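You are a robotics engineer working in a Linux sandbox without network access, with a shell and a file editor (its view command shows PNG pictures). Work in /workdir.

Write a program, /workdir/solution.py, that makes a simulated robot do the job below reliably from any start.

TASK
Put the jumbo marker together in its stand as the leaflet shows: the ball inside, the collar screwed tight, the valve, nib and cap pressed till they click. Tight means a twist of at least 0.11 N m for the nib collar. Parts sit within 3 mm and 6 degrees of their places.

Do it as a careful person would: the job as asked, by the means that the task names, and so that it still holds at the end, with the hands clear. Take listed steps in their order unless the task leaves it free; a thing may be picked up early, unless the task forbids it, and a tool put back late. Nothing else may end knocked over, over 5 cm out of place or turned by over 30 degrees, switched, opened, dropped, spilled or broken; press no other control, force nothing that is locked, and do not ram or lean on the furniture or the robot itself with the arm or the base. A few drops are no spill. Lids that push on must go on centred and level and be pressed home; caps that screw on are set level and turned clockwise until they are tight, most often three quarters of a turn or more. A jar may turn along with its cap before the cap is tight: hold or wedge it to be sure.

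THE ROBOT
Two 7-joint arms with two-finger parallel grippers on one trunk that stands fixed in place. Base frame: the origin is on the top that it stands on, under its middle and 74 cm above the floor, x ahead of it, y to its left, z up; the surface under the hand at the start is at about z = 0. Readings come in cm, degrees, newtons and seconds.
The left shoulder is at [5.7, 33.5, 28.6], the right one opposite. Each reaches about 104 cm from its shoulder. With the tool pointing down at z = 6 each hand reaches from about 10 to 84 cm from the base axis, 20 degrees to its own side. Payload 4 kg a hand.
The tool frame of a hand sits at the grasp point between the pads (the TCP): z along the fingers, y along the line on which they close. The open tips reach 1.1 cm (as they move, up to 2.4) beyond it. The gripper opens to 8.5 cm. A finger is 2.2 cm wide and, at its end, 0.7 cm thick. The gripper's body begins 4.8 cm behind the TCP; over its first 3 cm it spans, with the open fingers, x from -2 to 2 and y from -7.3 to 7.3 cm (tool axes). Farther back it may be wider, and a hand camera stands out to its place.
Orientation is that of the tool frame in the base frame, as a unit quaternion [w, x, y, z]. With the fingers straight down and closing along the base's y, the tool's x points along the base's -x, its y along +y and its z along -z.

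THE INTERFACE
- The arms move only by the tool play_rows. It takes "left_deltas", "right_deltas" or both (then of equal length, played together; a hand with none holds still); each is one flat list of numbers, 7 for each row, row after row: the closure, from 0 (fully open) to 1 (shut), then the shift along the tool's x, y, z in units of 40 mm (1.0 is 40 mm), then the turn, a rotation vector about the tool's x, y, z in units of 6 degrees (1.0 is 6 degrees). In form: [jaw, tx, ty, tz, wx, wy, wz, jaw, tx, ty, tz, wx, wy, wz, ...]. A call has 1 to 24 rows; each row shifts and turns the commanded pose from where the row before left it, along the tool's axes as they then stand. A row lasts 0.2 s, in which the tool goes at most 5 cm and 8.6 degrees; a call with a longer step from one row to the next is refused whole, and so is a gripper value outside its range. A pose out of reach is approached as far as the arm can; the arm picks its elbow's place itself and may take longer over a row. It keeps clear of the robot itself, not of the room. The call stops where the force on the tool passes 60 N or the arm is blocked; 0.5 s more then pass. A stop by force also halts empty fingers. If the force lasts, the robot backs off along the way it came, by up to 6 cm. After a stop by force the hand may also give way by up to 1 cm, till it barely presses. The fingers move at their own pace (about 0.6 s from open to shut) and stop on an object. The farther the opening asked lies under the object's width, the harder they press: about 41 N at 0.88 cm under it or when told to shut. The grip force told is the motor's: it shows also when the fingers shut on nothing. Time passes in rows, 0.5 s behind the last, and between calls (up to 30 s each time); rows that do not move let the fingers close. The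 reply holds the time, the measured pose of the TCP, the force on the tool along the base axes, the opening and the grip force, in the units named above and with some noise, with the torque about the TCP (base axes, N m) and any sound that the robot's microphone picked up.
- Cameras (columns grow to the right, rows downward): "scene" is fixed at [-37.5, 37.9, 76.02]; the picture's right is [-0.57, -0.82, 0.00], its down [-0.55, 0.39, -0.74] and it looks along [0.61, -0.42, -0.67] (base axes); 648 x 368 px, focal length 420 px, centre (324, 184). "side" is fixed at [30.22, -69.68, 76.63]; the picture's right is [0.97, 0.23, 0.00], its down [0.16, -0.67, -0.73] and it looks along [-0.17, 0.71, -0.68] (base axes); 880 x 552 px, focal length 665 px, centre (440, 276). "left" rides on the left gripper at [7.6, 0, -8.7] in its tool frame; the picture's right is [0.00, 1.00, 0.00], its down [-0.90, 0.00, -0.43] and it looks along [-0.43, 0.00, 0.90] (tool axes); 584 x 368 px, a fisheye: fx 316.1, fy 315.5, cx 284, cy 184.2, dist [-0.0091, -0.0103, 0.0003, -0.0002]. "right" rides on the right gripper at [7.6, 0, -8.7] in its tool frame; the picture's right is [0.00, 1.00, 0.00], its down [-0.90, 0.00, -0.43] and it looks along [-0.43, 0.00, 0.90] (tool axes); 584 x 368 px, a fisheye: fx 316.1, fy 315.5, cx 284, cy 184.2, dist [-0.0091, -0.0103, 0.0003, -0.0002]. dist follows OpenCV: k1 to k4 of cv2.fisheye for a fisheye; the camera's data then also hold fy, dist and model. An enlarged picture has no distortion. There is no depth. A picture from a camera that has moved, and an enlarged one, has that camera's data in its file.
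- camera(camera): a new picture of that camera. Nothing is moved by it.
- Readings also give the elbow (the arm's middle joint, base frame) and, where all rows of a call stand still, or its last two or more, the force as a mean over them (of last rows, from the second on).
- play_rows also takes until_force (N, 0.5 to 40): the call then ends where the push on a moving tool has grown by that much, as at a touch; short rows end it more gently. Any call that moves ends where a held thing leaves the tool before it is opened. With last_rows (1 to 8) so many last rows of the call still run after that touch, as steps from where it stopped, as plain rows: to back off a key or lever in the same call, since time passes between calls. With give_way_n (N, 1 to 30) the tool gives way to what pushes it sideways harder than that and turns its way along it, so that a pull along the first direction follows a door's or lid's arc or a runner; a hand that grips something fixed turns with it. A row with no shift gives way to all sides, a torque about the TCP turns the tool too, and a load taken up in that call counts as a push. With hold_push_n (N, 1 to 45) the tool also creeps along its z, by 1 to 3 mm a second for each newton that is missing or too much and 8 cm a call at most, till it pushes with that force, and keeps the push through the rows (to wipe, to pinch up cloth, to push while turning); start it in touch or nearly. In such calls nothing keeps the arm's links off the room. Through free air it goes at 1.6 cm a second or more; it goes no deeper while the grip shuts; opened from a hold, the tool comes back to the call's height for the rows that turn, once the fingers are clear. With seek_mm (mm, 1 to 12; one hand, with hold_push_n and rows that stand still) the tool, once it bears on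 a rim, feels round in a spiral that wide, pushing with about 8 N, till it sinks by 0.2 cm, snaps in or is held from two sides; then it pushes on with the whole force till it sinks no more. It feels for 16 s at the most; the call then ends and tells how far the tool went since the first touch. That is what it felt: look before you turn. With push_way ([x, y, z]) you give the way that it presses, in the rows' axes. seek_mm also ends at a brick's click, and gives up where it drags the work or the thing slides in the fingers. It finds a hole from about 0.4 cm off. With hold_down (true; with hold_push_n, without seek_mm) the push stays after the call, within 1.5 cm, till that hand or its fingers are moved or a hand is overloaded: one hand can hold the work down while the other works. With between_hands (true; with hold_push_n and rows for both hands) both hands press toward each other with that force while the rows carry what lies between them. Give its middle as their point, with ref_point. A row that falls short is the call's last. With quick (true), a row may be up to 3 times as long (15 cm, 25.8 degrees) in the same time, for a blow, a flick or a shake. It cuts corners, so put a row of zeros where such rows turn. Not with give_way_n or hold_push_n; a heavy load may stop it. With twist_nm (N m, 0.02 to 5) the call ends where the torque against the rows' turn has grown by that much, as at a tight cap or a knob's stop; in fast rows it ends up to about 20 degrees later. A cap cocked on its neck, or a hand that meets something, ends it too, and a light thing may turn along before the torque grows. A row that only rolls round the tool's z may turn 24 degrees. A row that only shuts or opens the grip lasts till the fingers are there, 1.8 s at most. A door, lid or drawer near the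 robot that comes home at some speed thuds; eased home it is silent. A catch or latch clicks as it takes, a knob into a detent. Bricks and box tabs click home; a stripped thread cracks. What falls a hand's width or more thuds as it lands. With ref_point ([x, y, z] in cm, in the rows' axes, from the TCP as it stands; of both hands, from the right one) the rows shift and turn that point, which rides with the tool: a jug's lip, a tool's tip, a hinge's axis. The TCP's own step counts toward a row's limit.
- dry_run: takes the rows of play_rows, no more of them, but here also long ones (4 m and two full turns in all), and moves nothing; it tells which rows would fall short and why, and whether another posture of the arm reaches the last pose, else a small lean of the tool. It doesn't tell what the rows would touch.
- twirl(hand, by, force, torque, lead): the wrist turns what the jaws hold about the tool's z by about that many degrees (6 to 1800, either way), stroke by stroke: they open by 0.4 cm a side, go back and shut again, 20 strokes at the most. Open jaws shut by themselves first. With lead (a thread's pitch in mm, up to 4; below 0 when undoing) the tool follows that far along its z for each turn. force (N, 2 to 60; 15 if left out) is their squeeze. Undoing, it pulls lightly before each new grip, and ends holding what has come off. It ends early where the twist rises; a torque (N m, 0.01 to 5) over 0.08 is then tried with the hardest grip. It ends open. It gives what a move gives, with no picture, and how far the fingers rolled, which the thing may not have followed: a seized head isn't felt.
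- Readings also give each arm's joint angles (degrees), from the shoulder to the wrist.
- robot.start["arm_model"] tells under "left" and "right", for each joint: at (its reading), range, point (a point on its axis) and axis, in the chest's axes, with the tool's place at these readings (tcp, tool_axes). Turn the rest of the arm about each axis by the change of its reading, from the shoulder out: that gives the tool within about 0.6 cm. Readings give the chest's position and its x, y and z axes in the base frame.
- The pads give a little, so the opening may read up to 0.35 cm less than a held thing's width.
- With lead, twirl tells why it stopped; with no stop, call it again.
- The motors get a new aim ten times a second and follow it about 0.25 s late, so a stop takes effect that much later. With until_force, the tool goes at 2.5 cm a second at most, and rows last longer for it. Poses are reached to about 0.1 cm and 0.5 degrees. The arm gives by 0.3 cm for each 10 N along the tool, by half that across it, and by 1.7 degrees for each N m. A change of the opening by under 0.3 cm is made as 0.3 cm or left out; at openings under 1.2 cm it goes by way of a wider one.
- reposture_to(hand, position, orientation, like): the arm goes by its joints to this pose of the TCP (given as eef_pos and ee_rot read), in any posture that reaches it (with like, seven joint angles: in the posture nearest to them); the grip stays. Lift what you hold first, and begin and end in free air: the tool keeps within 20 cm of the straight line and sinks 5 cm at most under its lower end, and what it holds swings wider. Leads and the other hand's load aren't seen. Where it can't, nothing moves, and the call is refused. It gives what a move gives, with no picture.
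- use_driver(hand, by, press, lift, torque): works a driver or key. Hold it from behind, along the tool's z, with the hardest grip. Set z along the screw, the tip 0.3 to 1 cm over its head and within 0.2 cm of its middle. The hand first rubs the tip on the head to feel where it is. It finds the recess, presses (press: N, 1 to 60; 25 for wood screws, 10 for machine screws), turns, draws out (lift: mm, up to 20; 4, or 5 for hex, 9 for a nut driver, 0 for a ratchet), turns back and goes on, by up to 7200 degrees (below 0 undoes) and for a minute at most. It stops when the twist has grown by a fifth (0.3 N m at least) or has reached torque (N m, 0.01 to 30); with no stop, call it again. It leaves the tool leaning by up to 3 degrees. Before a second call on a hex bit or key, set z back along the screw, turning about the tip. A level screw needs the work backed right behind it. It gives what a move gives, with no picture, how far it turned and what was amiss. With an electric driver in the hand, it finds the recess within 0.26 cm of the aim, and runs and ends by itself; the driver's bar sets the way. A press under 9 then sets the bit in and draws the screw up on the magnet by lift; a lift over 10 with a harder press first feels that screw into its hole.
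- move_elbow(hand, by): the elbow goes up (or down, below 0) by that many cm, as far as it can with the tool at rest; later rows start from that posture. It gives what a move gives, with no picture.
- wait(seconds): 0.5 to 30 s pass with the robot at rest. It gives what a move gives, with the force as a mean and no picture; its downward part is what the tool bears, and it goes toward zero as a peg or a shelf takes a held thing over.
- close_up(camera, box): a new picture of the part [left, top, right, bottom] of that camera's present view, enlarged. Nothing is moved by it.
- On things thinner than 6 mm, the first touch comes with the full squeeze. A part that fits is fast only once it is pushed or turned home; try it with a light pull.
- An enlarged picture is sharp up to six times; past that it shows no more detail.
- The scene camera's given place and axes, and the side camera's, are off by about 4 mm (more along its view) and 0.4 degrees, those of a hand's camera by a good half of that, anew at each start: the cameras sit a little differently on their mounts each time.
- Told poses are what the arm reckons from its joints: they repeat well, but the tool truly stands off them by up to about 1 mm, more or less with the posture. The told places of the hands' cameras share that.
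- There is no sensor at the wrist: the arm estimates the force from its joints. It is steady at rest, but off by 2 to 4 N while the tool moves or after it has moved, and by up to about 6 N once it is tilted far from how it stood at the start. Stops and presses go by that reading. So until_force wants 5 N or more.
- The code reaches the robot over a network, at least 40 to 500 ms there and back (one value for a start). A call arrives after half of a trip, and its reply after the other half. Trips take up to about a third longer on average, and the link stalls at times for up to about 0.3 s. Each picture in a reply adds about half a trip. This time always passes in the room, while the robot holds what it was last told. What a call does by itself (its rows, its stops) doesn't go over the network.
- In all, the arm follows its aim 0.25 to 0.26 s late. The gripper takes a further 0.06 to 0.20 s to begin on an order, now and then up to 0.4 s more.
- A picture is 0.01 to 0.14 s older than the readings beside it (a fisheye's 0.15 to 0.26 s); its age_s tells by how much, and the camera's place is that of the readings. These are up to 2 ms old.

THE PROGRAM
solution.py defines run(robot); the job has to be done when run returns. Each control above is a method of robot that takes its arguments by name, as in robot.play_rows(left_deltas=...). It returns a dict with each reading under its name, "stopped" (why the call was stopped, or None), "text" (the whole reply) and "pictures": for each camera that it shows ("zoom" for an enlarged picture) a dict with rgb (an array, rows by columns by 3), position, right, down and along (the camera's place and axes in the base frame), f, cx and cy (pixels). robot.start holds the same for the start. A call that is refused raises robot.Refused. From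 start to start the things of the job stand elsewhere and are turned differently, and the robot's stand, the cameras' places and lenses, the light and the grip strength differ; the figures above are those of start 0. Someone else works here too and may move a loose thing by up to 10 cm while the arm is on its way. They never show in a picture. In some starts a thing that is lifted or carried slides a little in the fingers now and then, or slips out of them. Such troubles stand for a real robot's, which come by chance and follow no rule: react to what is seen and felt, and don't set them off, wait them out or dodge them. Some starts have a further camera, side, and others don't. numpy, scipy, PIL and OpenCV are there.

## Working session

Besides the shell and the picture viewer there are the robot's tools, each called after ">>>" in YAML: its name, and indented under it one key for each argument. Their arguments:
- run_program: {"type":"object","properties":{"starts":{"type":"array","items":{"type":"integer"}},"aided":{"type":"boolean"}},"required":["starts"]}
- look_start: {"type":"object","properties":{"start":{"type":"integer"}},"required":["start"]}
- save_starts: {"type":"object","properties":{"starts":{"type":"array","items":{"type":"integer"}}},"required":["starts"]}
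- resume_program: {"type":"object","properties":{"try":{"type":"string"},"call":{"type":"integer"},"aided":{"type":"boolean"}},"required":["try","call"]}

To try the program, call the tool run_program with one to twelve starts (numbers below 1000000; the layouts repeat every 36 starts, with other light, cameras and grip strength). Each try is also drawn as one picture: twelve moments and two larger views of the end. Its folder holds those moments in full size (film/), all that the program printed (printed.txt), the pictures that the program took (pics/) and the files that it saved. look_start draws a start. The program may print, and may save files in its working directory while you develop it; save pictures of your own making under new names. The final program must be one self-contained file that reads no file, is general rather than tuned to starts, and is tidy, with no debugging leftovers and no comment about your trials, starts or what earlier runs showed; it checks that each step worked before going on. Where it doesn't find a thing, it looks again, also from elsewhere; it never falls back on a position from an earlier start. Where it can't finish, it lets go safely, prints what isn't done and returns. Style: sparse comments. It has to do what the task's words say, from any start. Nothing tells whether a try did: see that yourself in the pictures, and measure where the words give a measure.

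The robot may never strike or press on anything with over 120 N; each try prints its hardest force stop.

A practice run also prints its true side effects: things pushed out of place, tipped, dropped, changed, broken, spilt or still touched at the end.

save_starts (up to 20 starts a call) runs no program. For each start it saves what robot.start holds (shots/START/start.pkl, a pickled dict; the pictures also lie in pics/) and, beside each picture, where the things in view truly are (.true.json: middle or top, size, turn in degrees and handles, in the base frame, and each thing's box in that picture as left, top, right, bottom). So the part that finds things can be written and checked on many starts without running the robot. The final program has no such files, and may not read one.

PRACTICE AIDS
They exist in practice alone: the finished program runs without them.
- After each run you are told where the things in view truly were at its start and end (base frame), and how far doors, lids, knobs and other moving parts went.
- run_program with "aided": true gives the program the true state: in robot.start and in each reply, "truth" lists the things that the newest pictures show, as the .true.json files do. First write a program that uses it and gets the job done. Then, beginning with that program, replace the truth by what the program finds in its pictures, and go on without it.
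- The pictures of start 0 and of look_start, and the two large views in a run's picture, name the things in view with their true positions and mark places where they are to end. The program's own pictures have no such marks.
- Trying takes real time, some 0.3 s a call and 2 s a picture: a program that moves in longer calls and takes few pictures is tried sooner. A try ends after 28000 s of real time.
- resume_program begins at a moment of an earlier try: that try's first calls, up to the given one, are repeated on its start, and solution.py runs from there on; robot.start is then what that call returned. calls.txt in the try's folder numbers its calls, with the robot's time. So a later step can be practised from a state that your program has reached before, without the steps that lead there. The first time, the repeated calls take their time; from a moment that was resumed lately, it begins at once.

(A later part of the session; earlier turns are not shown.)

View /tmp/a.png

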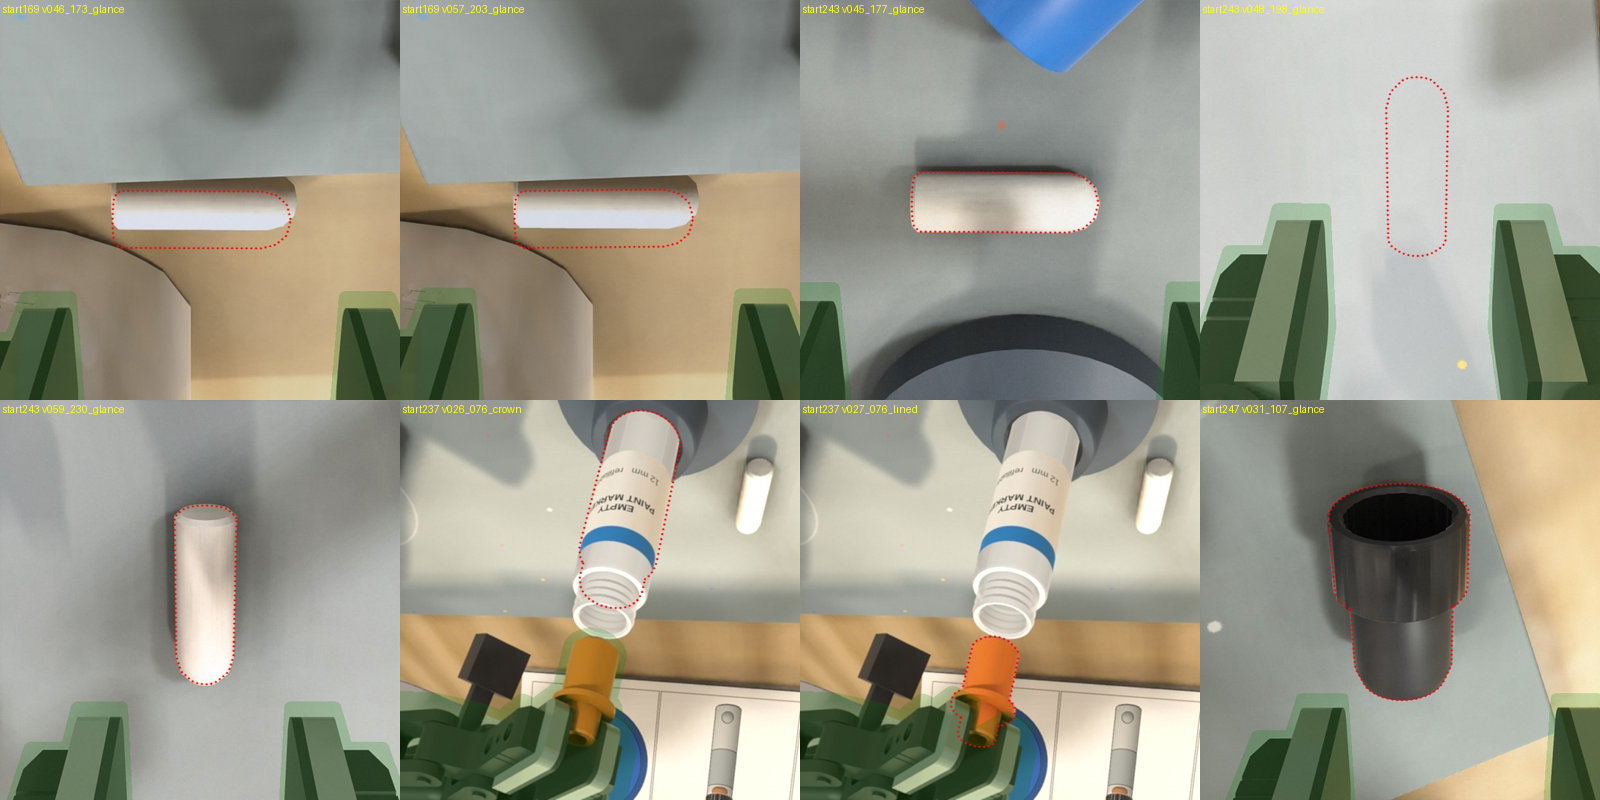

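```bash
cd /workdir && wc -l src/*.py && grep -n "^def \|^class \|    def " src/job.py src/vis.py src/cell.py src/plan.py src/kin.py
```

```text
   195 src/cell.py
    60 src/dbg.py
   754 src/job.py
   342 src/kin.py
   127 src/plan.py
   405 src/vis.py
    21 src/x_ball.py
  1904 total
src/job.py:5:class Bench:
src/job.py:8:    def __init__(self, robot):
src/job.py:14:    def stand(self):
src/job.py:20:    def fixtures(self, without=(), margin=0.6):
src/job.py:28:    def screens(self):
src/job.py:32:    def space(self, hand, gap=None, without=(), more=(), alone=False):
src/job.py:44:    def reachable(self, hand, goals, room=0.5, more=(), count=4):
src/job.py:49:    def staying(self, *hands):
src/job.py:57:    def travel(self, hand, goals, room=0.5, more=()):
src/job.py:72:    def take_posture(self, hand, posture, odd):
src/job.py:87:    def make_way(self, hand, postures):
src/job.py:96:    def park(self, hand, shunned=Obstacles()):
src/job.py:105:    def check_load(self, hand):
src/job.py:110:    def nearer_hands(self, point):
src/job.py:111:        def awkward(hand):
src/job.py:116:    def crown(self):
src/job.py:121:    def find_marker(self, views):
src/job.py:134:    def ball_near(self, views, near):
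src/job.py:142:    def close_ups(self, views, point, radius):
src/job.py:146:    def find_ball(self, views):
src/job.py:159:    def find_part(self, part, views):
src/job.py:180:    def overview(self, ahead, sides):
src/job.py:196:    def find_parts(self, parts, views):
src/job.py:202:    def survey(self, parts):
src/job.py:210:    def look_at(self, hand, point, ways, distance=21):
src/job.py:221:    def inspect(self, hand, part):
src/job.py:246:    def glance(self, hand, shape, pose, reach=0.8, turn=0.1):
src/job.py:255:    def side_view(self, hand, point, used, whim=0):
src/job.py:278:class Job(Bench):
src/job.py:280:    def __init__(self, robot):
src/job.py:285:    def over_marker(self, hand, part, held):
src/job.py:298:    def approaches(self, hand, part, found, margin=0.12):
src/job.py:326:    def grip_goals(self, hand, part):
src/job.py:340:    def pick(self, hand, part, goals):
src/job.py:369:    def options(self, part, goals_of):
src/job.py:376:    def take(self, part, goals_of):
src/job.py:383:    def lay_down(self, hand):
src/job.py:404:    def clear(self, part):
src/job.py:406:        def distance(other):
src/job.py:417:    def fetch(self, part):
src/job.py:430:    def align(self, hand, height):
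src/job.py:441:    def crown_view(self, hand, point, covered):
src/job.py:454:    def anchored(self, view, spot):
src/job.py:461:    def sight(self, hand, whim):
src/job.py:489:    def lined_up(self, hand):
src/job.py:503:    def insert(self, hand):
src/job.py:526:    def on_marker(self, part, hand=None):
src/job.py:551:    def from_above(self, height, lowest):
src/job.py:555:    def press(self, part):
src/job.py:575:    def barrel_grips(self, hand, more):
src/job.py:586:    def hold_barrel(self, hand, more):
src/job.py:603:    def leave_barrel(self, hand):
src/job.py:608:    def collar_below(self, hand):
src/job.py:624:    def twirl(self, hand, holder):
src/job.py:643:    def screw(self):
src/job.py:664:    def ball_in_hand(self, hand):
src/job.py:677:    def drop_ball(self, hand):
src/job.py:693:    def holder(self):
src/job.py:696:    def take_stock(self, part):
src/job.py:714:    def add(self, part):
src/job.py:725:    def assemble(self):
src/job.py:740:    def withdraw(self):
src/job.py:749:def run(robot):
src/vis.py:5:class View:
src/vis.py:8:    def __init__(self, picture, offset=np.zeros(3)):
src/vis.py:20:    def project(self, points):
src/vis.py:29:    def scale(self, point):
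src/vis.py:34:    def shows(self, point, radius):
src/vis.py:37:    def hide(self, pieces, grow=0.0):
src/vis.py:46:    def key(self, name):
src/vis.py:58:    def sample(self, name, pixels):
src/vis.py:66:class Shape:
src/vis.py:72:    def __init__(self, keys, *profiles, rest=0.0):
src/vis.py:79:    def placed(self, foot, axis):
src/vis.py:82:    def above(self, height):
src/vis.py:86:    def posed(self, middle, axis, score=0.0):
src/vis.py:89:    def middle(self, pose):
src/vis.py:93:def sphere(keys, radius):
src/vis.py:113:def outline(view, pieces, spacing):
src/vis.py:137:def edges(view, keys, pixels, normals, reach):
src/vis.py:153:class Pose:
src/vis.py:156:    def __init__(self, foot, axis, score=0.0):
src/vis.py:159:    def at(self, height):
src/vis.py:162:    def moved(self, p, r):
src/vis.py:165:    def seen_from(self, p, r):
src/vis.py:169:def lattice(first, second, reach, step=0.1):
src/vis.py:174:def contrast(view, keys, pixels, side):
src/vis.py:179:def slid(views, shape, pose, shifts):
src/vis.py:191:def across(view, point, reach, step):
src/vis.py:195:def best_of(poses):
src/vis.py:199:def fit(views, shape, pose, stiffness, reach=0.4):
src/vis.py:234:def tied(shape, anchor, ways, give, lean):
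src/vis.py:236:    def stiffness(pose):
src/vis.py:243:def directions(step):
src/vis.py:248:def crossing(rays, guess, doubt):
src/vis.py:258:def way_round(views, shape, pose):
src/vis.py:275:def refined(views, shape, pose, hinge=None):
src/vis.py:282:def likeliest(views, shape, guesses, reach, hinge=None):
src/vis.py:294:def locate(views, shape, near, reach):
src/vis.py:305:def spots(view, shape, grid):
src/vis.py:307:    def disc(width):
src/vis.py:321:def glints(view, grid):
src/vis.py:330:def sparkles(view, point):
src/vis.py:339:def block_of(xs, ys, zs):
src/vis.py:343:def finger_pieces(gap):
src/vis.py:356:def mount_error(view, p, r, gap):
src/vis.py:381:def rim_marks(corners, sign):
src/vis.py:390:def placement(views, marks, guess, spans, step):
src/cell.py:14:class Room:
src/cell.py:17:    def __init__(self, views, earlier=None):
src/cell.py:27:    def place(self, local):
src/cell.py:30:    def local(self, point):
src/cell.py:33:    def ground(self, points):
src/cell.py:40:    def grid(self):
src/cell.py:44:    def surfaces(self):
src/cell.py:51:    def furniture(self, margin=0.6):
src/cell.py:64:def mast():
src/cell.py:73:class Cell:
src/cell.py:76:    def __init__(self, robot):
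src/cell.py:86:    def pose(self, hand):
src/cell.py:90:    def joints(self, hand):
src/cell.py:93:    def gap(self, hand):
src/cell.py:96:    def force(self, hand):
src/cell.py:99:    def call(self, name, **arguments):
src/cell.py:104:    def play(self, hand, rows, **options):
src/cell.py:111:    def shift(self, hand, p, r=None, step=2.0, still=0, **options):
src/cell.py:123:    def grip(self, hand, gap):
src/cell.py:129:    def hop(self, hand, goal, halvings=2):
src/cell.py:144:    def follow(self, hand, postures):
src/cell.py:153:    def body(self, hand, q=None):
src/cell.py:165:    def gripper(self, hand):
src/cell.py:171:    def columns(self):
src/cell.py:174:    def fingers(self, hand):
src/cell.py:178:    def view(self, hand, picture):
src/cell.py:184:    def look(self, hand):
src/cell.py:187:    def close_up(self, hand, point, radius):
src/plan.py:5:class Part:
src/plan.py:12:    def __init__(self, name, shape, width, piece=None, lowest=0.0, sunk=0.0, caught=0.0, placed=0.0, seat=0.0):
src/plan.py:16:    def gripped(self, r):
src/plan.py:24:    def spheres(self, pose):
src/plan.py:32:    def obstacle(self, pose):
src/plan.py:48:def reaches(pose, pitches):
src/plan.py:60:def covered(along, c, s, depth):
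src/plan.py:65:def both_sides(tip, z, x, cost, width):
src/plan.py:70:def grips(part, pose):
src/plan.py:82:def rough_grips(part, pose):
src/plan.py:103:def ball_grips(pose):
src/plan.py:107:def upright(held, azimuth, foot):
src/plan.py:114:def viewpoint(target, way, distance, back, lift=12.0):
src/plan.py:120:def sweep(p, gap):
src/kin.py:23:class Trouble(Exception):
src/kin.py:27:class NoWay(Trouble):
src/kin.py:33:def unit(v):
src/kin.py:38:def heading(azimuth, elevation=0.0):
src/kin.py:43:def azimuth_of(v):
src/kin.py:47:def angle_between(a, b):
src/kin.py:51:def spin(axis, degrees):
src/kin.py:55:def swing(a, b):
src/kin.py:61:def frame(z, x=None):
src/kin.py:68:def flat(v):
src/kin.py:72:def turns(axis, angles):
src/kin.py:77:def wrap(a):
src/kin.py:83:def tip_reach(gap):
src/kin.py:87:def hand_spheres(gap):
src/kin.py:105:class Arm:
src/kin.py:108:    def __init__(self, model, chest):
src/kin.py:120:    def forward(self, q):
src/kin.py:129:    def refine(self, q, p, r, steps=4):
src/kin.py:138:    def postures(self, p, r):
src/kin.py:153:        def both_ways(m):
src/kin.py:167:    def slack(self, q):
src/kin.py:171:    def oddness(self, q):
src/kin.py:177:    def arched(self, start, goal, lift):
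src/kin.py:184:    def column(self):
src/kin.py:190:    def spheres(self, q, tool_spheres):
src/kin.py:200:class Obstacles:
src/kin.py:203:    def __init__(self, *others):
src/kin.py:208:    def box(self, centre, axes, half, margin=0.0):
src/kin.py:211:    def capsule(self, a, b, radius):
src/kin.py:214:    def cylinder(self, a, b, radius):
src/kin.py:217:    def distance(self, points):
src/kin.py:236:    def clearance(self, centres, radii):
src/kin.py:239:    def passing(self, a, b):
src/kin.py:244:class Space:
src/kin.py:247:    def __init__(self, arm, obstacles, tool_spheres):
src/kin.py:250:    def hand_clearance(self, p, r):
src/kin.py:254:    def arm_clearance(self, q):
src/kin.py:262:    def clearance(self, q):
src/kin.py:265:    def postures(self, p, r, onward=()):
src/kin.py:281:    def ranked(self, goals, start, room=0.5, count=4):
src/kin.py:295:    def route(self, start, goal, rng, leash, odd, refused):
src/kin.py:304:        def apart(a, b):
src/kin.py:307:        def free(a, b):
src/kin.py:315:        def shortened(path):
src/kin.py:329:        def nearest(tree, q):
```

```bash
cd /workdir && cat src/job.py
```

```text
# ---------------------------------------------------------------- getting about and seeing things

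class Bench:
    """What is where, and how a hand gets to a pose or a view among it."""

    def __init__(self, robot):
        self.cell = Cell(robot)
        self.room = Room([View(picture) for picture in robot.start["pictures"].values()])
        self.centre, self.top, self.built = self.room.origin, MOUTH, [BARREL_PART]
        self.loose, self.load, self.busy = {}, {hand: None for hand in HANDS}, set()

    def stand(self):
        found = Obstacles()
        found.cylinder(self.centre, self.centre + UP * 2.9, 4.15)
        found.cylinder(self.centre, self.centre + UP * 5.2, 2.3)
        return found

    def fixtures(self, without=(), margin=0.6):
        """All that stands or lies on the table."""
        found = Obstacles(self.room.furniture(margin), mast(), self.stand(),
                          *[part.obstacle(pose) for part, pose in self.loose.items() if part not in without])
        if BARREL_PART not in without:
            found.cylinder(self.centre, self.centre + UP * self.top, 1.45)
        return found

    def screens(self):
        """What may stand in a line of sight."""
        return Obstacles(self.fixtures(PARTS, -0.5), self.cell.columns())

    def space(self, hand, gap=None, without=(), more=(), alone=False):
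        cell, spheres = self.cell, []
        gap = cell.gap(hand) if gap is None else gap
        if self.load[hand]:
            part, held = self.load[hand]
            spheres = [part.spheres(held)]
        elif gap > 6 and not without:
            spheres = [[0, y, z, 1.9] for y in (-2.5, 0, 2.5) for z in (0.2, -2.5)]
        other = [] if alone else [cell.body(OTHER[hand])]
        obstacles = Obstacles(self.room.surfaces(), self.fixtures(without), cell.arms[OTHER[hand]].column(), *other, *more)
        return Space(cell.arms[hand], obstacles, np.vstack([hand_spheres(gap), *spheres]))

    def reachable(self, hand, goals, room=0.5, more=(), count=4):
        space = self.space(hand, more=more, alone=OTHER[hand] not in self.busy)
        return space.ranked(goals, self.cell.joints(hand), room, count)

    @contextmanager
    def staying(self, *hands):
        """These hands keep their places meanwhile."""
        busy, self.busy = self.busy, self.busy | set(hands)
        try:
            yield
        finally:
            self.busy = busy

    def travel(self, hand, goals, room=0.5, more=()):
        """Takes a hand to the best of some goals; the other arm makes way unless it is busy."""
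        cell, other = self.cell, OTHER[hand]
        for odd, goal in product((0.04, 2), self.reachable(hand, goals, room, more)[:5]):
            if other not in self.busy:
                with suppress(NoWay):
                    self.make_way(other, np.linspace(cell.joints(hand), goal.posture, 6))
            try:
                if self.space(hand).clearance(goal.posture[None])[0] > min(room, 0.3) and self.take_posture(hand, goal.posture, odd):
                    say('travel', hand, goal.p, goal.r[:, 2], np.degrees(goal.posture).round(), goal.cost)
                    return goal
            finally:
                self.check_load(hand)
        raise NoWay(f"the {hand} arm finds no way")

    def take_posture(self, hand, posture, odd):
        """Finds a way and goes it, carrying a load straight if it can; plans anew where the robot does otherwise."""
        cell, space, refused = self.cell, self.space(hand), []
        leashes = (9, 18, 200) if self.load[hand] else (200,)
        while len(refused) < 3:
            paths = (space.route(cell.joints(hand), posture, cell.rng, leash, odd, refused) for leash in leashes)
            path = next(filter(None, paths), None)
            say('  route', hand, path and len(path), len(refused))
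            if not path:
                break
            refused.append(cell.follow(hand, path))
            if refused[-1] is None:
                return True
        return False

    def make_way(self, hand, postures):
        """Parks a hand if it is near the other arm in any of these postures."""
        cell = self.cell
        bodies = Obstacles(*[cell.body(OTHER[hand], q) for q in postures])
        shape = hand_spheres(cell.gap(hand))
        links, radii, spheres = cell.arms[hand].spheres(cell.joints(hand)[None], shape)
        if bodies.clearance(links[0], radii) < 2.5 or bodies.clearance(spheres[0], shape[:, 3]) < 2.5:
            self.park(hand, bodies)

    def park(self, hand, shunned=Obstacles()):
        foot, goals = self.cell.arms[hand].foot, []
        for azimuth, reach, height in block_of(range(-20, 141, 20), (22, 32), (36, 50)):
            p = foot + heading(np.sign(foot[1]) * azimuth) * reach + UP * height
            away = min(np.linalg.norm(flat(p) - self.centre), 40) + 2 * min(shunned.distance(p + UP * 10), 20)
            goals += [Goal(p, frame(-UP, heading(yaw)), -0.1 * away) for yaw in range(0, 360, 90)]
        with self.staying(*HANDS):
            self.travel(hand, goals, 3.0, [shunned])

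    def check_load(self, hand):
        if self.load[hand] and self.cell.gap(hand) < self.load[hand][0].width - 0.55:
            part, self.load[hand] = self.load[hand][0], None
            raise Trouble(f"the {part.name} slipped out of the fingers")

    def nearer_hands(self, point):
        def awkward(hand):
            distance = np.linalg.norm(flat(point) - self.cell.arms[hand].foot)
            return distance + 8 * max(0, 13 - distance)
        return sorted(HANDS, key=awkward)

    def crown(self):
        """The highest piece of the marker that is wide enough to go by, and its pose."""
        part = [part for part in self.built if part not in (BALL_PART, NIB_PART)][-1]
        return part.showing, Pose(self.centre + UP * part.seat, UP)

    def find_marker(self, views):
        (shape, crown), level = self.crown(), np.eye(3)[:2]
        stand = slid(views, STAND, Pose(self.centre + UP * BOARD_TOP, UP), lattice(*level, 12, 0.25))
        stand = slid(views, STAND, stand, lattice(*level, 0.25, 0.05))
        crown = Pose(flat(stand.foot) + UP * crown.foot[2], UP)
        views = [self.cell.close_up(hand, shape.middle(crown), 5) for hand in HANDS]
        crown = fit(views, shape, slid(views, shape, crown, lattice(*level, 0.4)), tied(shape, crown, np.eye(3), [1, 1, 0.1], [0.2] * 3))
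        say('marker', stand.foot, stand.score, crown.foot, crown.score, tru('barrel'))
        for v in views: snap('marker', v, [(shape, crown)])
        if stand.score < 0.25 and crown.score < 0.5:
            raise Trouble("the marker is not to be seen")
        self.centre = flat((crown if crown.score > 0.5 else stand).foot)

    def ball_near(self, views, near):
        pose = slid(views, GLINT, GLINT.posed(near + UP * 0.18, UP), lattice(*np.eye(3)[:2], 0.8))
        pose = slid(views, GLINT, pose, lattice(*np.eye(3)[:2], 0.12, 0.03))
        middle = GLINT.middle(pose)
        for v in views: snap('ball', v, [(GLINT, pose)])
        say('ball', middle, pose.score, [bool(sparkles(view, middle)) for view in views], tru('ball'))
        return BALL.posed(middle - UP * 0.18, UP, pose.score + 0.3 * any(sparkles(view, middle) for view in views))

    def close_ups(self, views, point, radius):
        return [self.cell.close_up(hand, point, radius) for hand, view in views.items()
                if self.screens().passing(point, view.at) > 0.8 and view.shows(point, radius / 2)]

    def find_ball(self, views):
        """Looks for the ball in its dimple, then wherever a pale patch shows."""
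        grid, things, found = self.room.grid(), Obstacles(self.screens(), self.fixtures(margin=-0.5)), []
        grid[..., 2] = self.room.ground(grid) + 0.7
        for view in views.values():
            rise = glints(view, grid)
            points = grid[rise > 0.25][np.argsort(-rise[rise > 0.25])]
            found += list(points[things.passing(points, view.at) > 0.2][:8])
        for near in self.room.place(DIMPLE), *(point - UP * 0.2 for point in found):
            close = self.close_ups(views, near, 3)
            if close and (pose := self.ball_near(close, near)).score > 0.77:
                return pose

    def find_part(self, part, views):
        """Looks for a loose part in both hands' views from above."""
        shape, screens, grid, tried = part.shape, self.screens(), self.room.grid(), []
        for view in views.values():
            for spot in [spot for spot in spots(view, shape, grid)[:25] if screens.passing(spot, view.at) > 0][:6]:
                spot = spot + (view.at - spot) * (self.room.ground(spot) + shape.radius - spot[2]) / (view.at - spot)[2]
                tried.append(best_of(slid([view], shape, shape.posed(spot, axis), lattice(*np.eye(3)[:2], 1.2, 0.2))
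                                     for axis in [*map(heading, range(0, 360, 20)), UP, -UP]))
        seen = []
        for rough in sorted(tried, key=lambda pose: -pose.score):
            near = shape.middle(rough)
            if len(seen) < 3 and all(np.linalg.norm(near - spot) > 3 for spot in seen):
                seen.append(near)
                close = self.close_ups(views, near, 4.5)
                if close:
                    pose = locate(close, shape, near, 1.4)
                    say('survey', part.name, len(close), rough.score, shape.middle(pose), pose.axis, pose.score, tru(part.name))
                    for v in close: snap('s_' + part.name, v, [(shape, pose)])
                    if pose.score > 0.45:
                        return pose

    def overview(self, ahead, sides):
        """Both hands' pictures from high over the table."""
        cell, placed = self.cell, []
        for hand in sorted(HANDS, key=lambda hand: -abs(self.room.local(cell.pose(hand)[0])[1])):
            if not self.load[hand]:
                cell.grip(hand, FULL_GAP)
            goals = [Goal(*viewpoint(self.room.place([ahead, sides[HANDS.index(hand)], 0]) + off, -UP, 42,
                                     heading(self.room.board[2] + a + b)), 0.03 * abs(b) + 0.4 * np.linalg.norm(off))
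                     for a in (0, 180) for b in (0, -15, 15, -30, 30, -50, 50, 90) for off in block_of((0, -6, 6), (0, -6, 6), [0])]
            with self.staying(*placed), suppress(NoWay):
                self.travel(hand, goals)
                placed.append(hand)
        views = {hand: cell.look(hand) for hand in HANDS}
        for v in views.values(): snap('survey', v)
        return views

    def find_parts(self, parts, views):
        for part in reversed(parts):
            pose = self.find_ball(views) if part is BALL_PART else self.find_part(part, views)
            if pose:
                self.loose[part] = pose

    def survey(self, parts):
        """Looks the table over for the board, the marker and these loose parts."""
        views = self.overview(1, (14, -14))
        self.room = Room(list(views.values()), self.room)
        say('room', self.room.board, self.room.score, self.room.leaflet, self.room.leaflet_score)
        self.find_marker(list(views.values()))
        self.find_parts(parts, views)

    def look_at(self, hand, point, ways, distance=21):
        """Takes a hand's camera to a view of a point; ways are directions of sight with their costs."""
        screens, goals = self.screens(), []
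        for way, cost in ways:
            cost += 2 * max(0, 2 - screens.passing(point - way * 4, point - way * distance))
            goals += [Goal(*viewpoint(point, way, distance, back, lift), cost + 0.01 * abs(lift - 12))
                      for back in unit(np.cross(way, frame(way)[:, 0]) @ turns(way, np.radians(np.arange(0, 360, 45))))
                      for lift in (12, -12)]
        self.cell.grip(hand, FULL_GAP)
        self.travel(hand, goals, 1.0)

    def inspect(self, hand, part):
        """Two close views across a lying part, which settle its pose and that of its neighbours."""
        near = {other: other.shape.middle(pose) for other, pose in self.loose.items()}
        near = {other: spot for other, spot in near.items() if np.linalg.norm(spot - near[part]) < 8 and other.piece}
        views, used = {other: [] for other in near}, []
        for _ in range(2):
            ways = [heading(a, -e) for e in (72, 60, 45) for a in range(0, 360, 15)] + [-UP]
            self.look_at(hand, near[part], [(way, 6 * abs(way @ self.loose[part].axis) + 3 * abs(way[2] + 0.95))
                                            for way in ways if all(angle_between(way, u) > 28 for u in used)])
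            for other, spot in near.items():
                views[other].append(self.cell.close_up(hand, spot, 3.8))
            used.append(near[part] - views[part][-1].at)
        for other in near.keys() - {part}:
            pose = self.loose[other]
            pose = fit(views[other], other.shape, pose, tied(other.shape, pose, np.eye(3), [0.3] * 3, [8] * 3))
            if pose.score > 0.5:
                self.loose[other] = pose
        pose = locate(views[part], part.shape, near[part], 1.0)
        sure = way_round(views[part], part.shape, pose)
        say('inspect', part.name, part.shape.middle(pose), pose.axis, pose.score, sure, tru(part.name))
        for v in views[part]: snap('i_' + part.name, v, [(part.shape, pose)])
        if pose.score < 0.5 or sure < 0.15:
            raise Trouble(f"the {part.name} is not where it was")
        self.loose[part] = pose

    def glance(self, hand, shape, pose, reach=0.8, turn=0.1):
        """A thing of known height as a hand's camera sees it from where it is."""
        view = self.cell.close_up(hand, shape.middle(pose), shape.length / 2 + 2)
        seen = slid([view], shape, pose, lattice(*np.eye(3)[:2], reach))
        seen = fit([view], shape, seen, tied(shape, pose, np.eye(3), [3, 3, 0.02], [0.1, 0.1, turn]))
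        say('glance', seen.foot - pose.foot, angle_between(seen.axis, pose.axis), seen.score)
        snap('glance', view, [(shape, seen)])
        return seen

    def side_view(self, hand, point, used, whim=0):
        """Takes a camera to a fresh view of the marker from the side, past the other hand and with the bare table behind."""
        cell, other = self.cell, OTHER[hand]
        ways = np.array([heading(a, -e) for e in (16, 24, 32) for a in range(0, 360, 12)])
        gripper = cell.gripper(other)
        before = gripper.passing(point - ways * 1.5, point - ways * 23)
        ground = point - ways * point[2] / ways[:, 2:]
        behind = Obstacles(gripper, self.room.furniture(), mast(), cell.columns()).passing(point + ways * 3, ground)
        behind[self.room.local(ground)[:, 0] < -27] = 0
        costs = 2.5 * np.maximum(0, 1.8 - before) + np.clip(0.7 * (3 - behind), 0, 2.5) + 2.5 * abs(ways[:, 2] + 0.43)
        costs += cell.rng.uniform(0, whim, len(ways))
        for k, way in enumerate(used):
            alike = unit(ways * [1, 1, 0]) @ unit(flat(way))
            costs += 20 * (alike > 0.9) + (k == len(used) - 1) * 4 * alike ** 2
< truncated lines 269-477 >
...for a in range(-48, 49, 8)]
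                poses = [refined(views, shape, guess, r[:, 1]), likeliest(views, shape, slipped, 1.4, r[:, 1])]
                for pose in poses:
                    pose.score += 0.12 * (np.linalg.norm(pose.foot - guess.foot) < 0.3 and angle_between(pose.axis, guess.axis) < 3.5)
                pose = best_of(poses)
                say('sight', pose.foot - guess.foot, angle_between(pose.axis, guess.axis), pose.score, 'centre', self.centre, tru('barrel'), tru(part.name))
                for v in views: snap('sight', v, [(shape, pose), self.crown()])
                if pose.score > 0.7 - 0.05 * min(attempt + self.mishaps, 5):
                    self.load[hand] = part, pose.seen_from(p, r)
                    return pose
        raise Trouble(f"the {part.name} and the marker are not to be seen together")

    def lined_up(self, hand):
        """A last look from where the other hand is: has nothing shifted?"""
        (part, held), (p, r) = self.load[hand], self.cell.pose(hand)
        shape, pose = part.gripped(r), held.moved(p, r)
        seen = self.crown_view(OTHER[hand], self.centre + UP * self.top, shape.placed(pose.foot, pose.axis))
        if not seen:
            return False
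        view = self.anchored(*seen)
        springs = tied(shape, pose, frame(pose.foot - view.at), [1, 1, 0.02], [1, 1, 10])
        now = best_of(fit([view], shape, pose, springs, reach) for reach in (0.16, 0.8))
        say('lined up', now.foot - pose.foot, angle_between(now.axis, pose.axis), now.score)
        snap('lined', view, [(shape, now)])
        return now.score > 0.35 and np.linalg.norm(now.foot - pose.foot) < 0.22 and angle_between(now.axis, pose.axis) < 4.5

    def insert(self, hand):
        cell, part = self.cell, self.load[hand][0]
        for attempt in range(4):
            self.travel(hand, self.over_marker(hand, *self.load[hand]))
            pose = self.sight(hand, 2 * (attempt + self.mishaps))
            if angle_between(pose.axis, UP) > 12:
                continue
            self.align(hand, self.top + 1.0)
            if not self.lined_up(hand):
                continue
            (p, r), held = cell.aim[hand], self.load[hand][1]
            cell.shift(hand, p - UP * (self.top + 1.15 - part.placed), step=0.1, until_force=8)
            height = held.moved(*cell.pose(hand)).foot[2]
            say('lowered', part.name, height, part.placed, tru(part.name))
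            if height < part.caught:
                self.load[hand], self.resting, self.top = None, part, max(height, part.placed) + part.shape.length
                cell.grip(hand, part.width + 1.2)
                cell.shift(hand, cell.aim[hand][0] - r[:, 2] * BACK, step=1)
                return
            cell.shift(hand, p + UP * 0.8, step=0.5)
            self.check_load(hand)
        raise Trouble(f"the {part.name} does not go in")

    def on_marker(self, part, hand=None):
        """Is the part on the marker, or the ball in it? A hand that is named already has it in view."""
        cell, shape, used = self.cell, part.showing, []
        pose = Pose(self.centre + UP * part.placed, UP)
        point, ready, hand = shape.middle(pose), hand, hand or self.nearer_hands(self.centre)[0]
        if part is BALL_PART:
            self.look_at(hand, self.centre + UP * MOUTH, [(-UP, 0)], 19)
            view = cell.close_up(hand, point, 2.5)
            seen = slid([view], BALL, pose, lattice(*np.eye(3)[:2], 0.7))
            say('inside', seen.foot - pose.foot, seen.score, tru('ball'))
            snap('inside', view, [(BALL, seen)])
            return seen.score > 0.6
        for attempt in range(3):
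            if attempt or not ready:
                self.side_view(hand, point, used)
            view = cell.close_up(hand, point, 5)
            used.append(point - view.at)
            seen = slid([view], shape, pose, block_of(*[np.arange(-0.4, 0.5, 0.2)] * 2, np.arange(-1, 1.3, 0.1)))
            seen = fit([view], shape, seen, tied(shape, seen, frame(used[-1]), [1, 1, 0.02], [1, 1, 10]))
            say('witness', seen.foot - pose.foot, angle_between(seen.axis, UP), seen.score)
            snap('witness', view, [(shape, seen)])
            if seen.score > 0.5 and angle_between(seen.axis, UP) < 12:
                return True
        return False

    def from_above(self, height, lowest):
        p = self.centre + UP * height
        return [Goal(p, r, 0.0, [(self.centre + UP * lowest, r)]) for r in (frame(-UP, heading(a)) for a in range(0, 360, 30))]

    def press(self, part):
        """Pushes the part home with shut fingers, a little harder each time, till it clicks."""
        cell, hand, tip = self.cell, self.nearer_hands(self.centre)[0], tip_reach(0)
        home = part.seat + part.shape.length
        cell.grip(hand, 0)
        self.travel(hand, self.from_above(self.top + tip + 3, home + tip))
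        (over, r), force = cell.aim[hand], 0.0
        cell.shift(hand, over - UP * 2.4, still=3)
        idle = cell.force(hand)[2]
        while "snap" not in cell.heard and force < 50 and cell.pose(hand)[0][2] - tip > home - 0.6:
            drift = flat(self.centre - cell.pose(hand)[0])
            if cell.shift(hand, cell.aim[hand][0] - UP * (0.22 if force < 35 else 0.12) + 0.7 * drift, still=2):
                break
            force = cell.force(hand)[2] - idle
        height = cell.pose(hand)[0][2] - tip
        say('pressed', part.name, force, height, home, cell.heard, tru(part.name))
        cell.shift(hand, over, r)
        if "snap" not in cell.heard and not (force >= 50 and height < home + 0.1):
            raise Trouble(f"the {part.name} does not click")

    def barrel_grips(self, hand, more):
        """Goals from which a hand gets hold of the barrel from the side."""
        space, goals = self.space(hand, 5.5, (BARREL_PART,), more, alone=True), []
        for azimuth, pitch, height, side in product(range(0, 360, 10), (0, 12, 24, 36), (8.2, 9.4), (1, -1)):
            r = frame(-heading(azimuth, pitch), UP * side)
            p = self.centre + UP * height - r[:, 2] * 1.1
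            room = space.hand_clearance(p - np.outer([0, 3, 6], r[:, 2]), r).min()
            if room > 0.5:
                goals.append(Goal(p - r[:, 2] * 6, r, 0.02 * pitch + 0.5 * max(0, 2 - room), [(p, r)]))
        return goals

    def hold_barrel(self, hand, more):
        cell = self.cell
        cell.grip(hand, 5.5)
        p, r = self.travel(hand, self.barrel_grips(hand, more), more=more[1:]).onward[0]
        pose = Pose(self.centre + UP * (self.top - COLLAR.length), UP)
        view = cell.close_up(hand, pose.foot, 4.5)
        seen = slid([view], COLLAR, pose, lattice(r[:, 1], UP, 0.9, 0.06))
        seen = fit([view], COLLAR, seen, tied(COLLAR, seen, frame(pose.foot - view.at), [1, 1, 0.02], [0.2] * 3))
        say('barrel', seen.foot - pose.foot, seen.score)
        snap('hold', view, [(COLLAR, seen)])
        if seen.score > 0.3:
            aside = r[:, 1] * (r[:, 1] @ (seen.foot - pose.foot))
            p, self.centre = p + aside, self.centre + aside
        if cell.shift(hand, p, step=0.4, until_force=10) or abs(cell.grip(hand, 0) - BARREL_PART.width) > 0.35:
            self.leave_barrel(hand)
            raise Trouble("the fingers missed the barrel")

    def leave_barrel(self, hand):
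        self.cell.grip(hand, 5.5)
        p, r = self.cell.aim[hand]
        self.cell.shift(hand, p - r[:, 2] * 6)

    def collar_below(self, hand):
        """The collar as a hand over it sees it from two sides; the errors of its camera cancel."""
        cell, views = self.cell, []
        guess = Pose(self.centre + UP * (self.top - COLLAR.length), UP)
        for attempt in range(2):
            if attempt:
                q = cell.joints(hand)
                q[6] -= math.copysign(math.radians(170), q[6])
                cell.follow(hand, [q])
            views.append(cell.close_up(hand, COLLAR.middle(guess), 4))
        pose = best_of(slid(views, COLLAR, Pose(guess.foot + UP * dz, UP), lattice(*np.eye(3)[:2], 0.8)) for dz in np.arange(-1, 1.1, 0.25))
        pose = fit(views, COLLAR, pose, tied(COLLAR, pose, np.eye(3), [1, 1, 1], [0.2, 0.2, 0.2]))
        say('collar below', pose.foot, pose.score, self.centre, tru('collar'))
        for v in views: snap('below', v, [(COLLAR, pose)])
        return pose if pose.score > 0.3 else guess

    def twirl(self, hand, holder):
        cell, tip, rolled = self.cell, tip_reach(2.8), 0
        sideways = cell.pose(holder)[1][:, 1]
        goals = self.from_above(self.top + tip + 3, COLLAR_PART.seat + tip)
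        self.travel(hand, [goal._replace(cost=2 - 2 * abs(goal.r[:, 0] @ sideways)) for goal in goals])
        before = self.collar_below(hand)
        self.centre = flat(before.foot)
        cell.shift(hand, self.centre + UP * cell.aim[hand][0][2])
        stopped = cell.shift(hand, self.centre + UP * (self.top - COLLAR.length + 0.5 + tip), step=0.3, until_force=10)
        while not stopped and rolled < 1800:
            stopped = cell.call("twirl", hand=hand, by=600, force=15, torque=0.2, lead=3)
            rolled += cell.reading["fingers rolled"]
            cell.aim[hand], cell.closure[hand] = cell.pose(hand), 1 - cell.gap(hand) / FULL_GAP
        cell.shift(hand, self.centre + UP * (self.top + tip + 3))
        after = self.collar_below(hand)
        say('twirled', rolled, stopped, before.foot, after.foot, tru('collar'))
        if "torque" not in (stopped or "") or after.foot[2] > COLLAR_PART.seat + 0.45:
            raise Trouble("the collar is not tight")

    def screw(self):
        """One hand holds the barrel while the other turns the collar down till the twist rises."""
        cell, tip, plans = self.cell, tip_reach(2.8), []
        swept = sweep(self.centre + UP * (COLLAR_PART.seat + 0.4 + tip), 4.2)
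        for hand in HANDS:
            for goal in self.reachable(hand, self.from_above(self.top + tip + 3, COLLAR_PART.seat + tip), count=1)[:1]:
                more = swept, cell.body(hand, goal.posture)
                for hold in self.reachable(OTHER[hand], self.barrel_grips(OTHER[hand], more[:1]), more=more[1:], count=1)[:1]:
                    plans.append((goal.cost + hold.cost, hand, more))
        say('screw plans', [p[:2] for p in plans])
        if not plans:
            raise Trouble("the barrel cannot be held")
        _, hand, more = min(plans)
        cell.grip(hand, 4.2)
        self.hold_barrel(OTHER[hand], more)
        try:
            with self.staying(OTHER[hand]):
                self.twirl(hand, OTHER[hand])
        finally:
            self.leave_barrel(OTHER[hand])

    def ball_in_hand(self, hand):
        """Where the ball sits along the pads, which it mirrors as a dark patch."""
        (p, r), depth = self.cell.pose(hand), BALL.middle(self.load[hand][1])[2]
        view, along = self.cell.close_up(hand, p + r[:, 2] * depth, 2), np.arange(-1.2, 1.21, 0.05)
        view.hidden[:] = 0
        points = p + block_of(along, (-0.42, -0.36, 0.36, 0.42), [depth]) @ r.T
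        dark = view.sample("dark", view.project(points)).reshape(len(along), -1).mean(1)
        weight = np.nan_to_num(np.clip(dark - np.nanmax(dark) + 1.5, 0, 1))
        ball = BALL.posed(p + r @ [along @ weight / weight.sum(), 0, depth], UP)
        say('ball in hand', BALL.middle(ball.seen_from(p, r)), BALL.middle(self.load[hand][1]), BALL.middle(ball), tru('ball'))
        snap('inhand', view, [(BALL, ball)])
        return ball.seen_from(p, r)

    def drop_ball(self, hand):
        cell = self.cell
        self.travel(hand, self.from_above(MOUTH + tip_reach(1.2) + 4, MOUTH + tip_reach(1.2)))
        barrel = self.glance(hand, *self.crown(), reach=1.2)
        if barrel.score < 0.35:
            raise Trouble("the marker is not where it was")
        self.centre = flat(barrel.foot)
        self.load[hand] = BALL_PART, self.ball_in_hand(hand)
        self.align(hand, MOUTH + 1.0)
        cell.shift(hand, cell.aim[hand][0] - UP * 1.0, step=0.15, until_force=8)
        self.check_load(hand)
        say('drop', self.load[hand][1].moved(*cell.pose(hand)).foot, tru('ball'), tru('barrel'))
        self.load[hand], self.resting = None, BALL_PART
        cell.grip(hand, 2.4)
        cell.shift(hand, cell.aim[hand][0] + UP * BACK)

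    def holder(self):
        return next((hand for hand in HANDS if self.load[hand]), None)

    def take_stock(self, part):
        """Finds out anew where things are: the part may be in a hand, on the table or on the marker."""
        if self.holder() and part.piece and self.mishaps > 1:
            self.lay_down(self.holder())
        expected = self.resting is part
        self.loose.pop(part, None)
        self.survey(PARTS[PARTS.index(part) + bool(self.holder()):])
        if self.holder():
            return
        if (expected or part not in self.loose) and self.on_marker(part):
            self.loose.pop(part, None)
            self.resting, self.top = part, max(self.top, part.placed + part.shape.length)
            return
        self.resting, self.top = None, max(done.seat + done.shape.length for done in self.built)
        for ahead, sides in ((14, (14, -14)), (-12, (24, -4)), (-12, (4, -24)), (8, (38, -38)), (-14, (44, -44))):
            if part not in self.loose:
                self.find_parts([part], self.overview(ahead, sides))

    def add(self, part):
        if self.resting is not part:
            hand = self.holder() or self.fetch(part)
            self.drop_ball(hand) if part is BALL_PART else self.insert(hand)
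            if not self.on_marker(part, hand if part is BALL_PART else OTHER[hand]):
                raise Trouble(f"the {part.name} is not in its place")
        if part is not BALL_PART:
            self.screw() if part is COLLAR_PART else self.press(part)
            self.top = part.seat + part.shape.length
        self.built.append(part)

    def assemble(self):
        for part in PARTS:
            self.cell.heard, self.mishaps = "", 0
            while part not in self.built:
                try:
                    if self.mishaps or part not in self.loose:
                        self.take_stock(part)
                    self.add(part)
                except self.setbacks as trouble:
                    print(f"Mishap: {trouble}.")
                    say('TROUBLE', trouble if isinstance(trouble, Trouble) else traceback.format_exc())
                    self.mishaps += 1
                    if self.mishaps == 6:
                        return

    def withdraw(self):
        if self.holder():
            with suppress(*self.setbacks):
                self.lay_down(self.holder())
        for hand in HANDS:
            with suppress(*self.setbacks):
                self.park(hand)


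def run(robot):
    job = Job(robot)
    job.assemble()
    job.withdraw()
    missing = [part.name for part in PARTS if part not in job.built]
    print("Not done: " + ", ".join(missing) if missing else "The marker is put together.")
```

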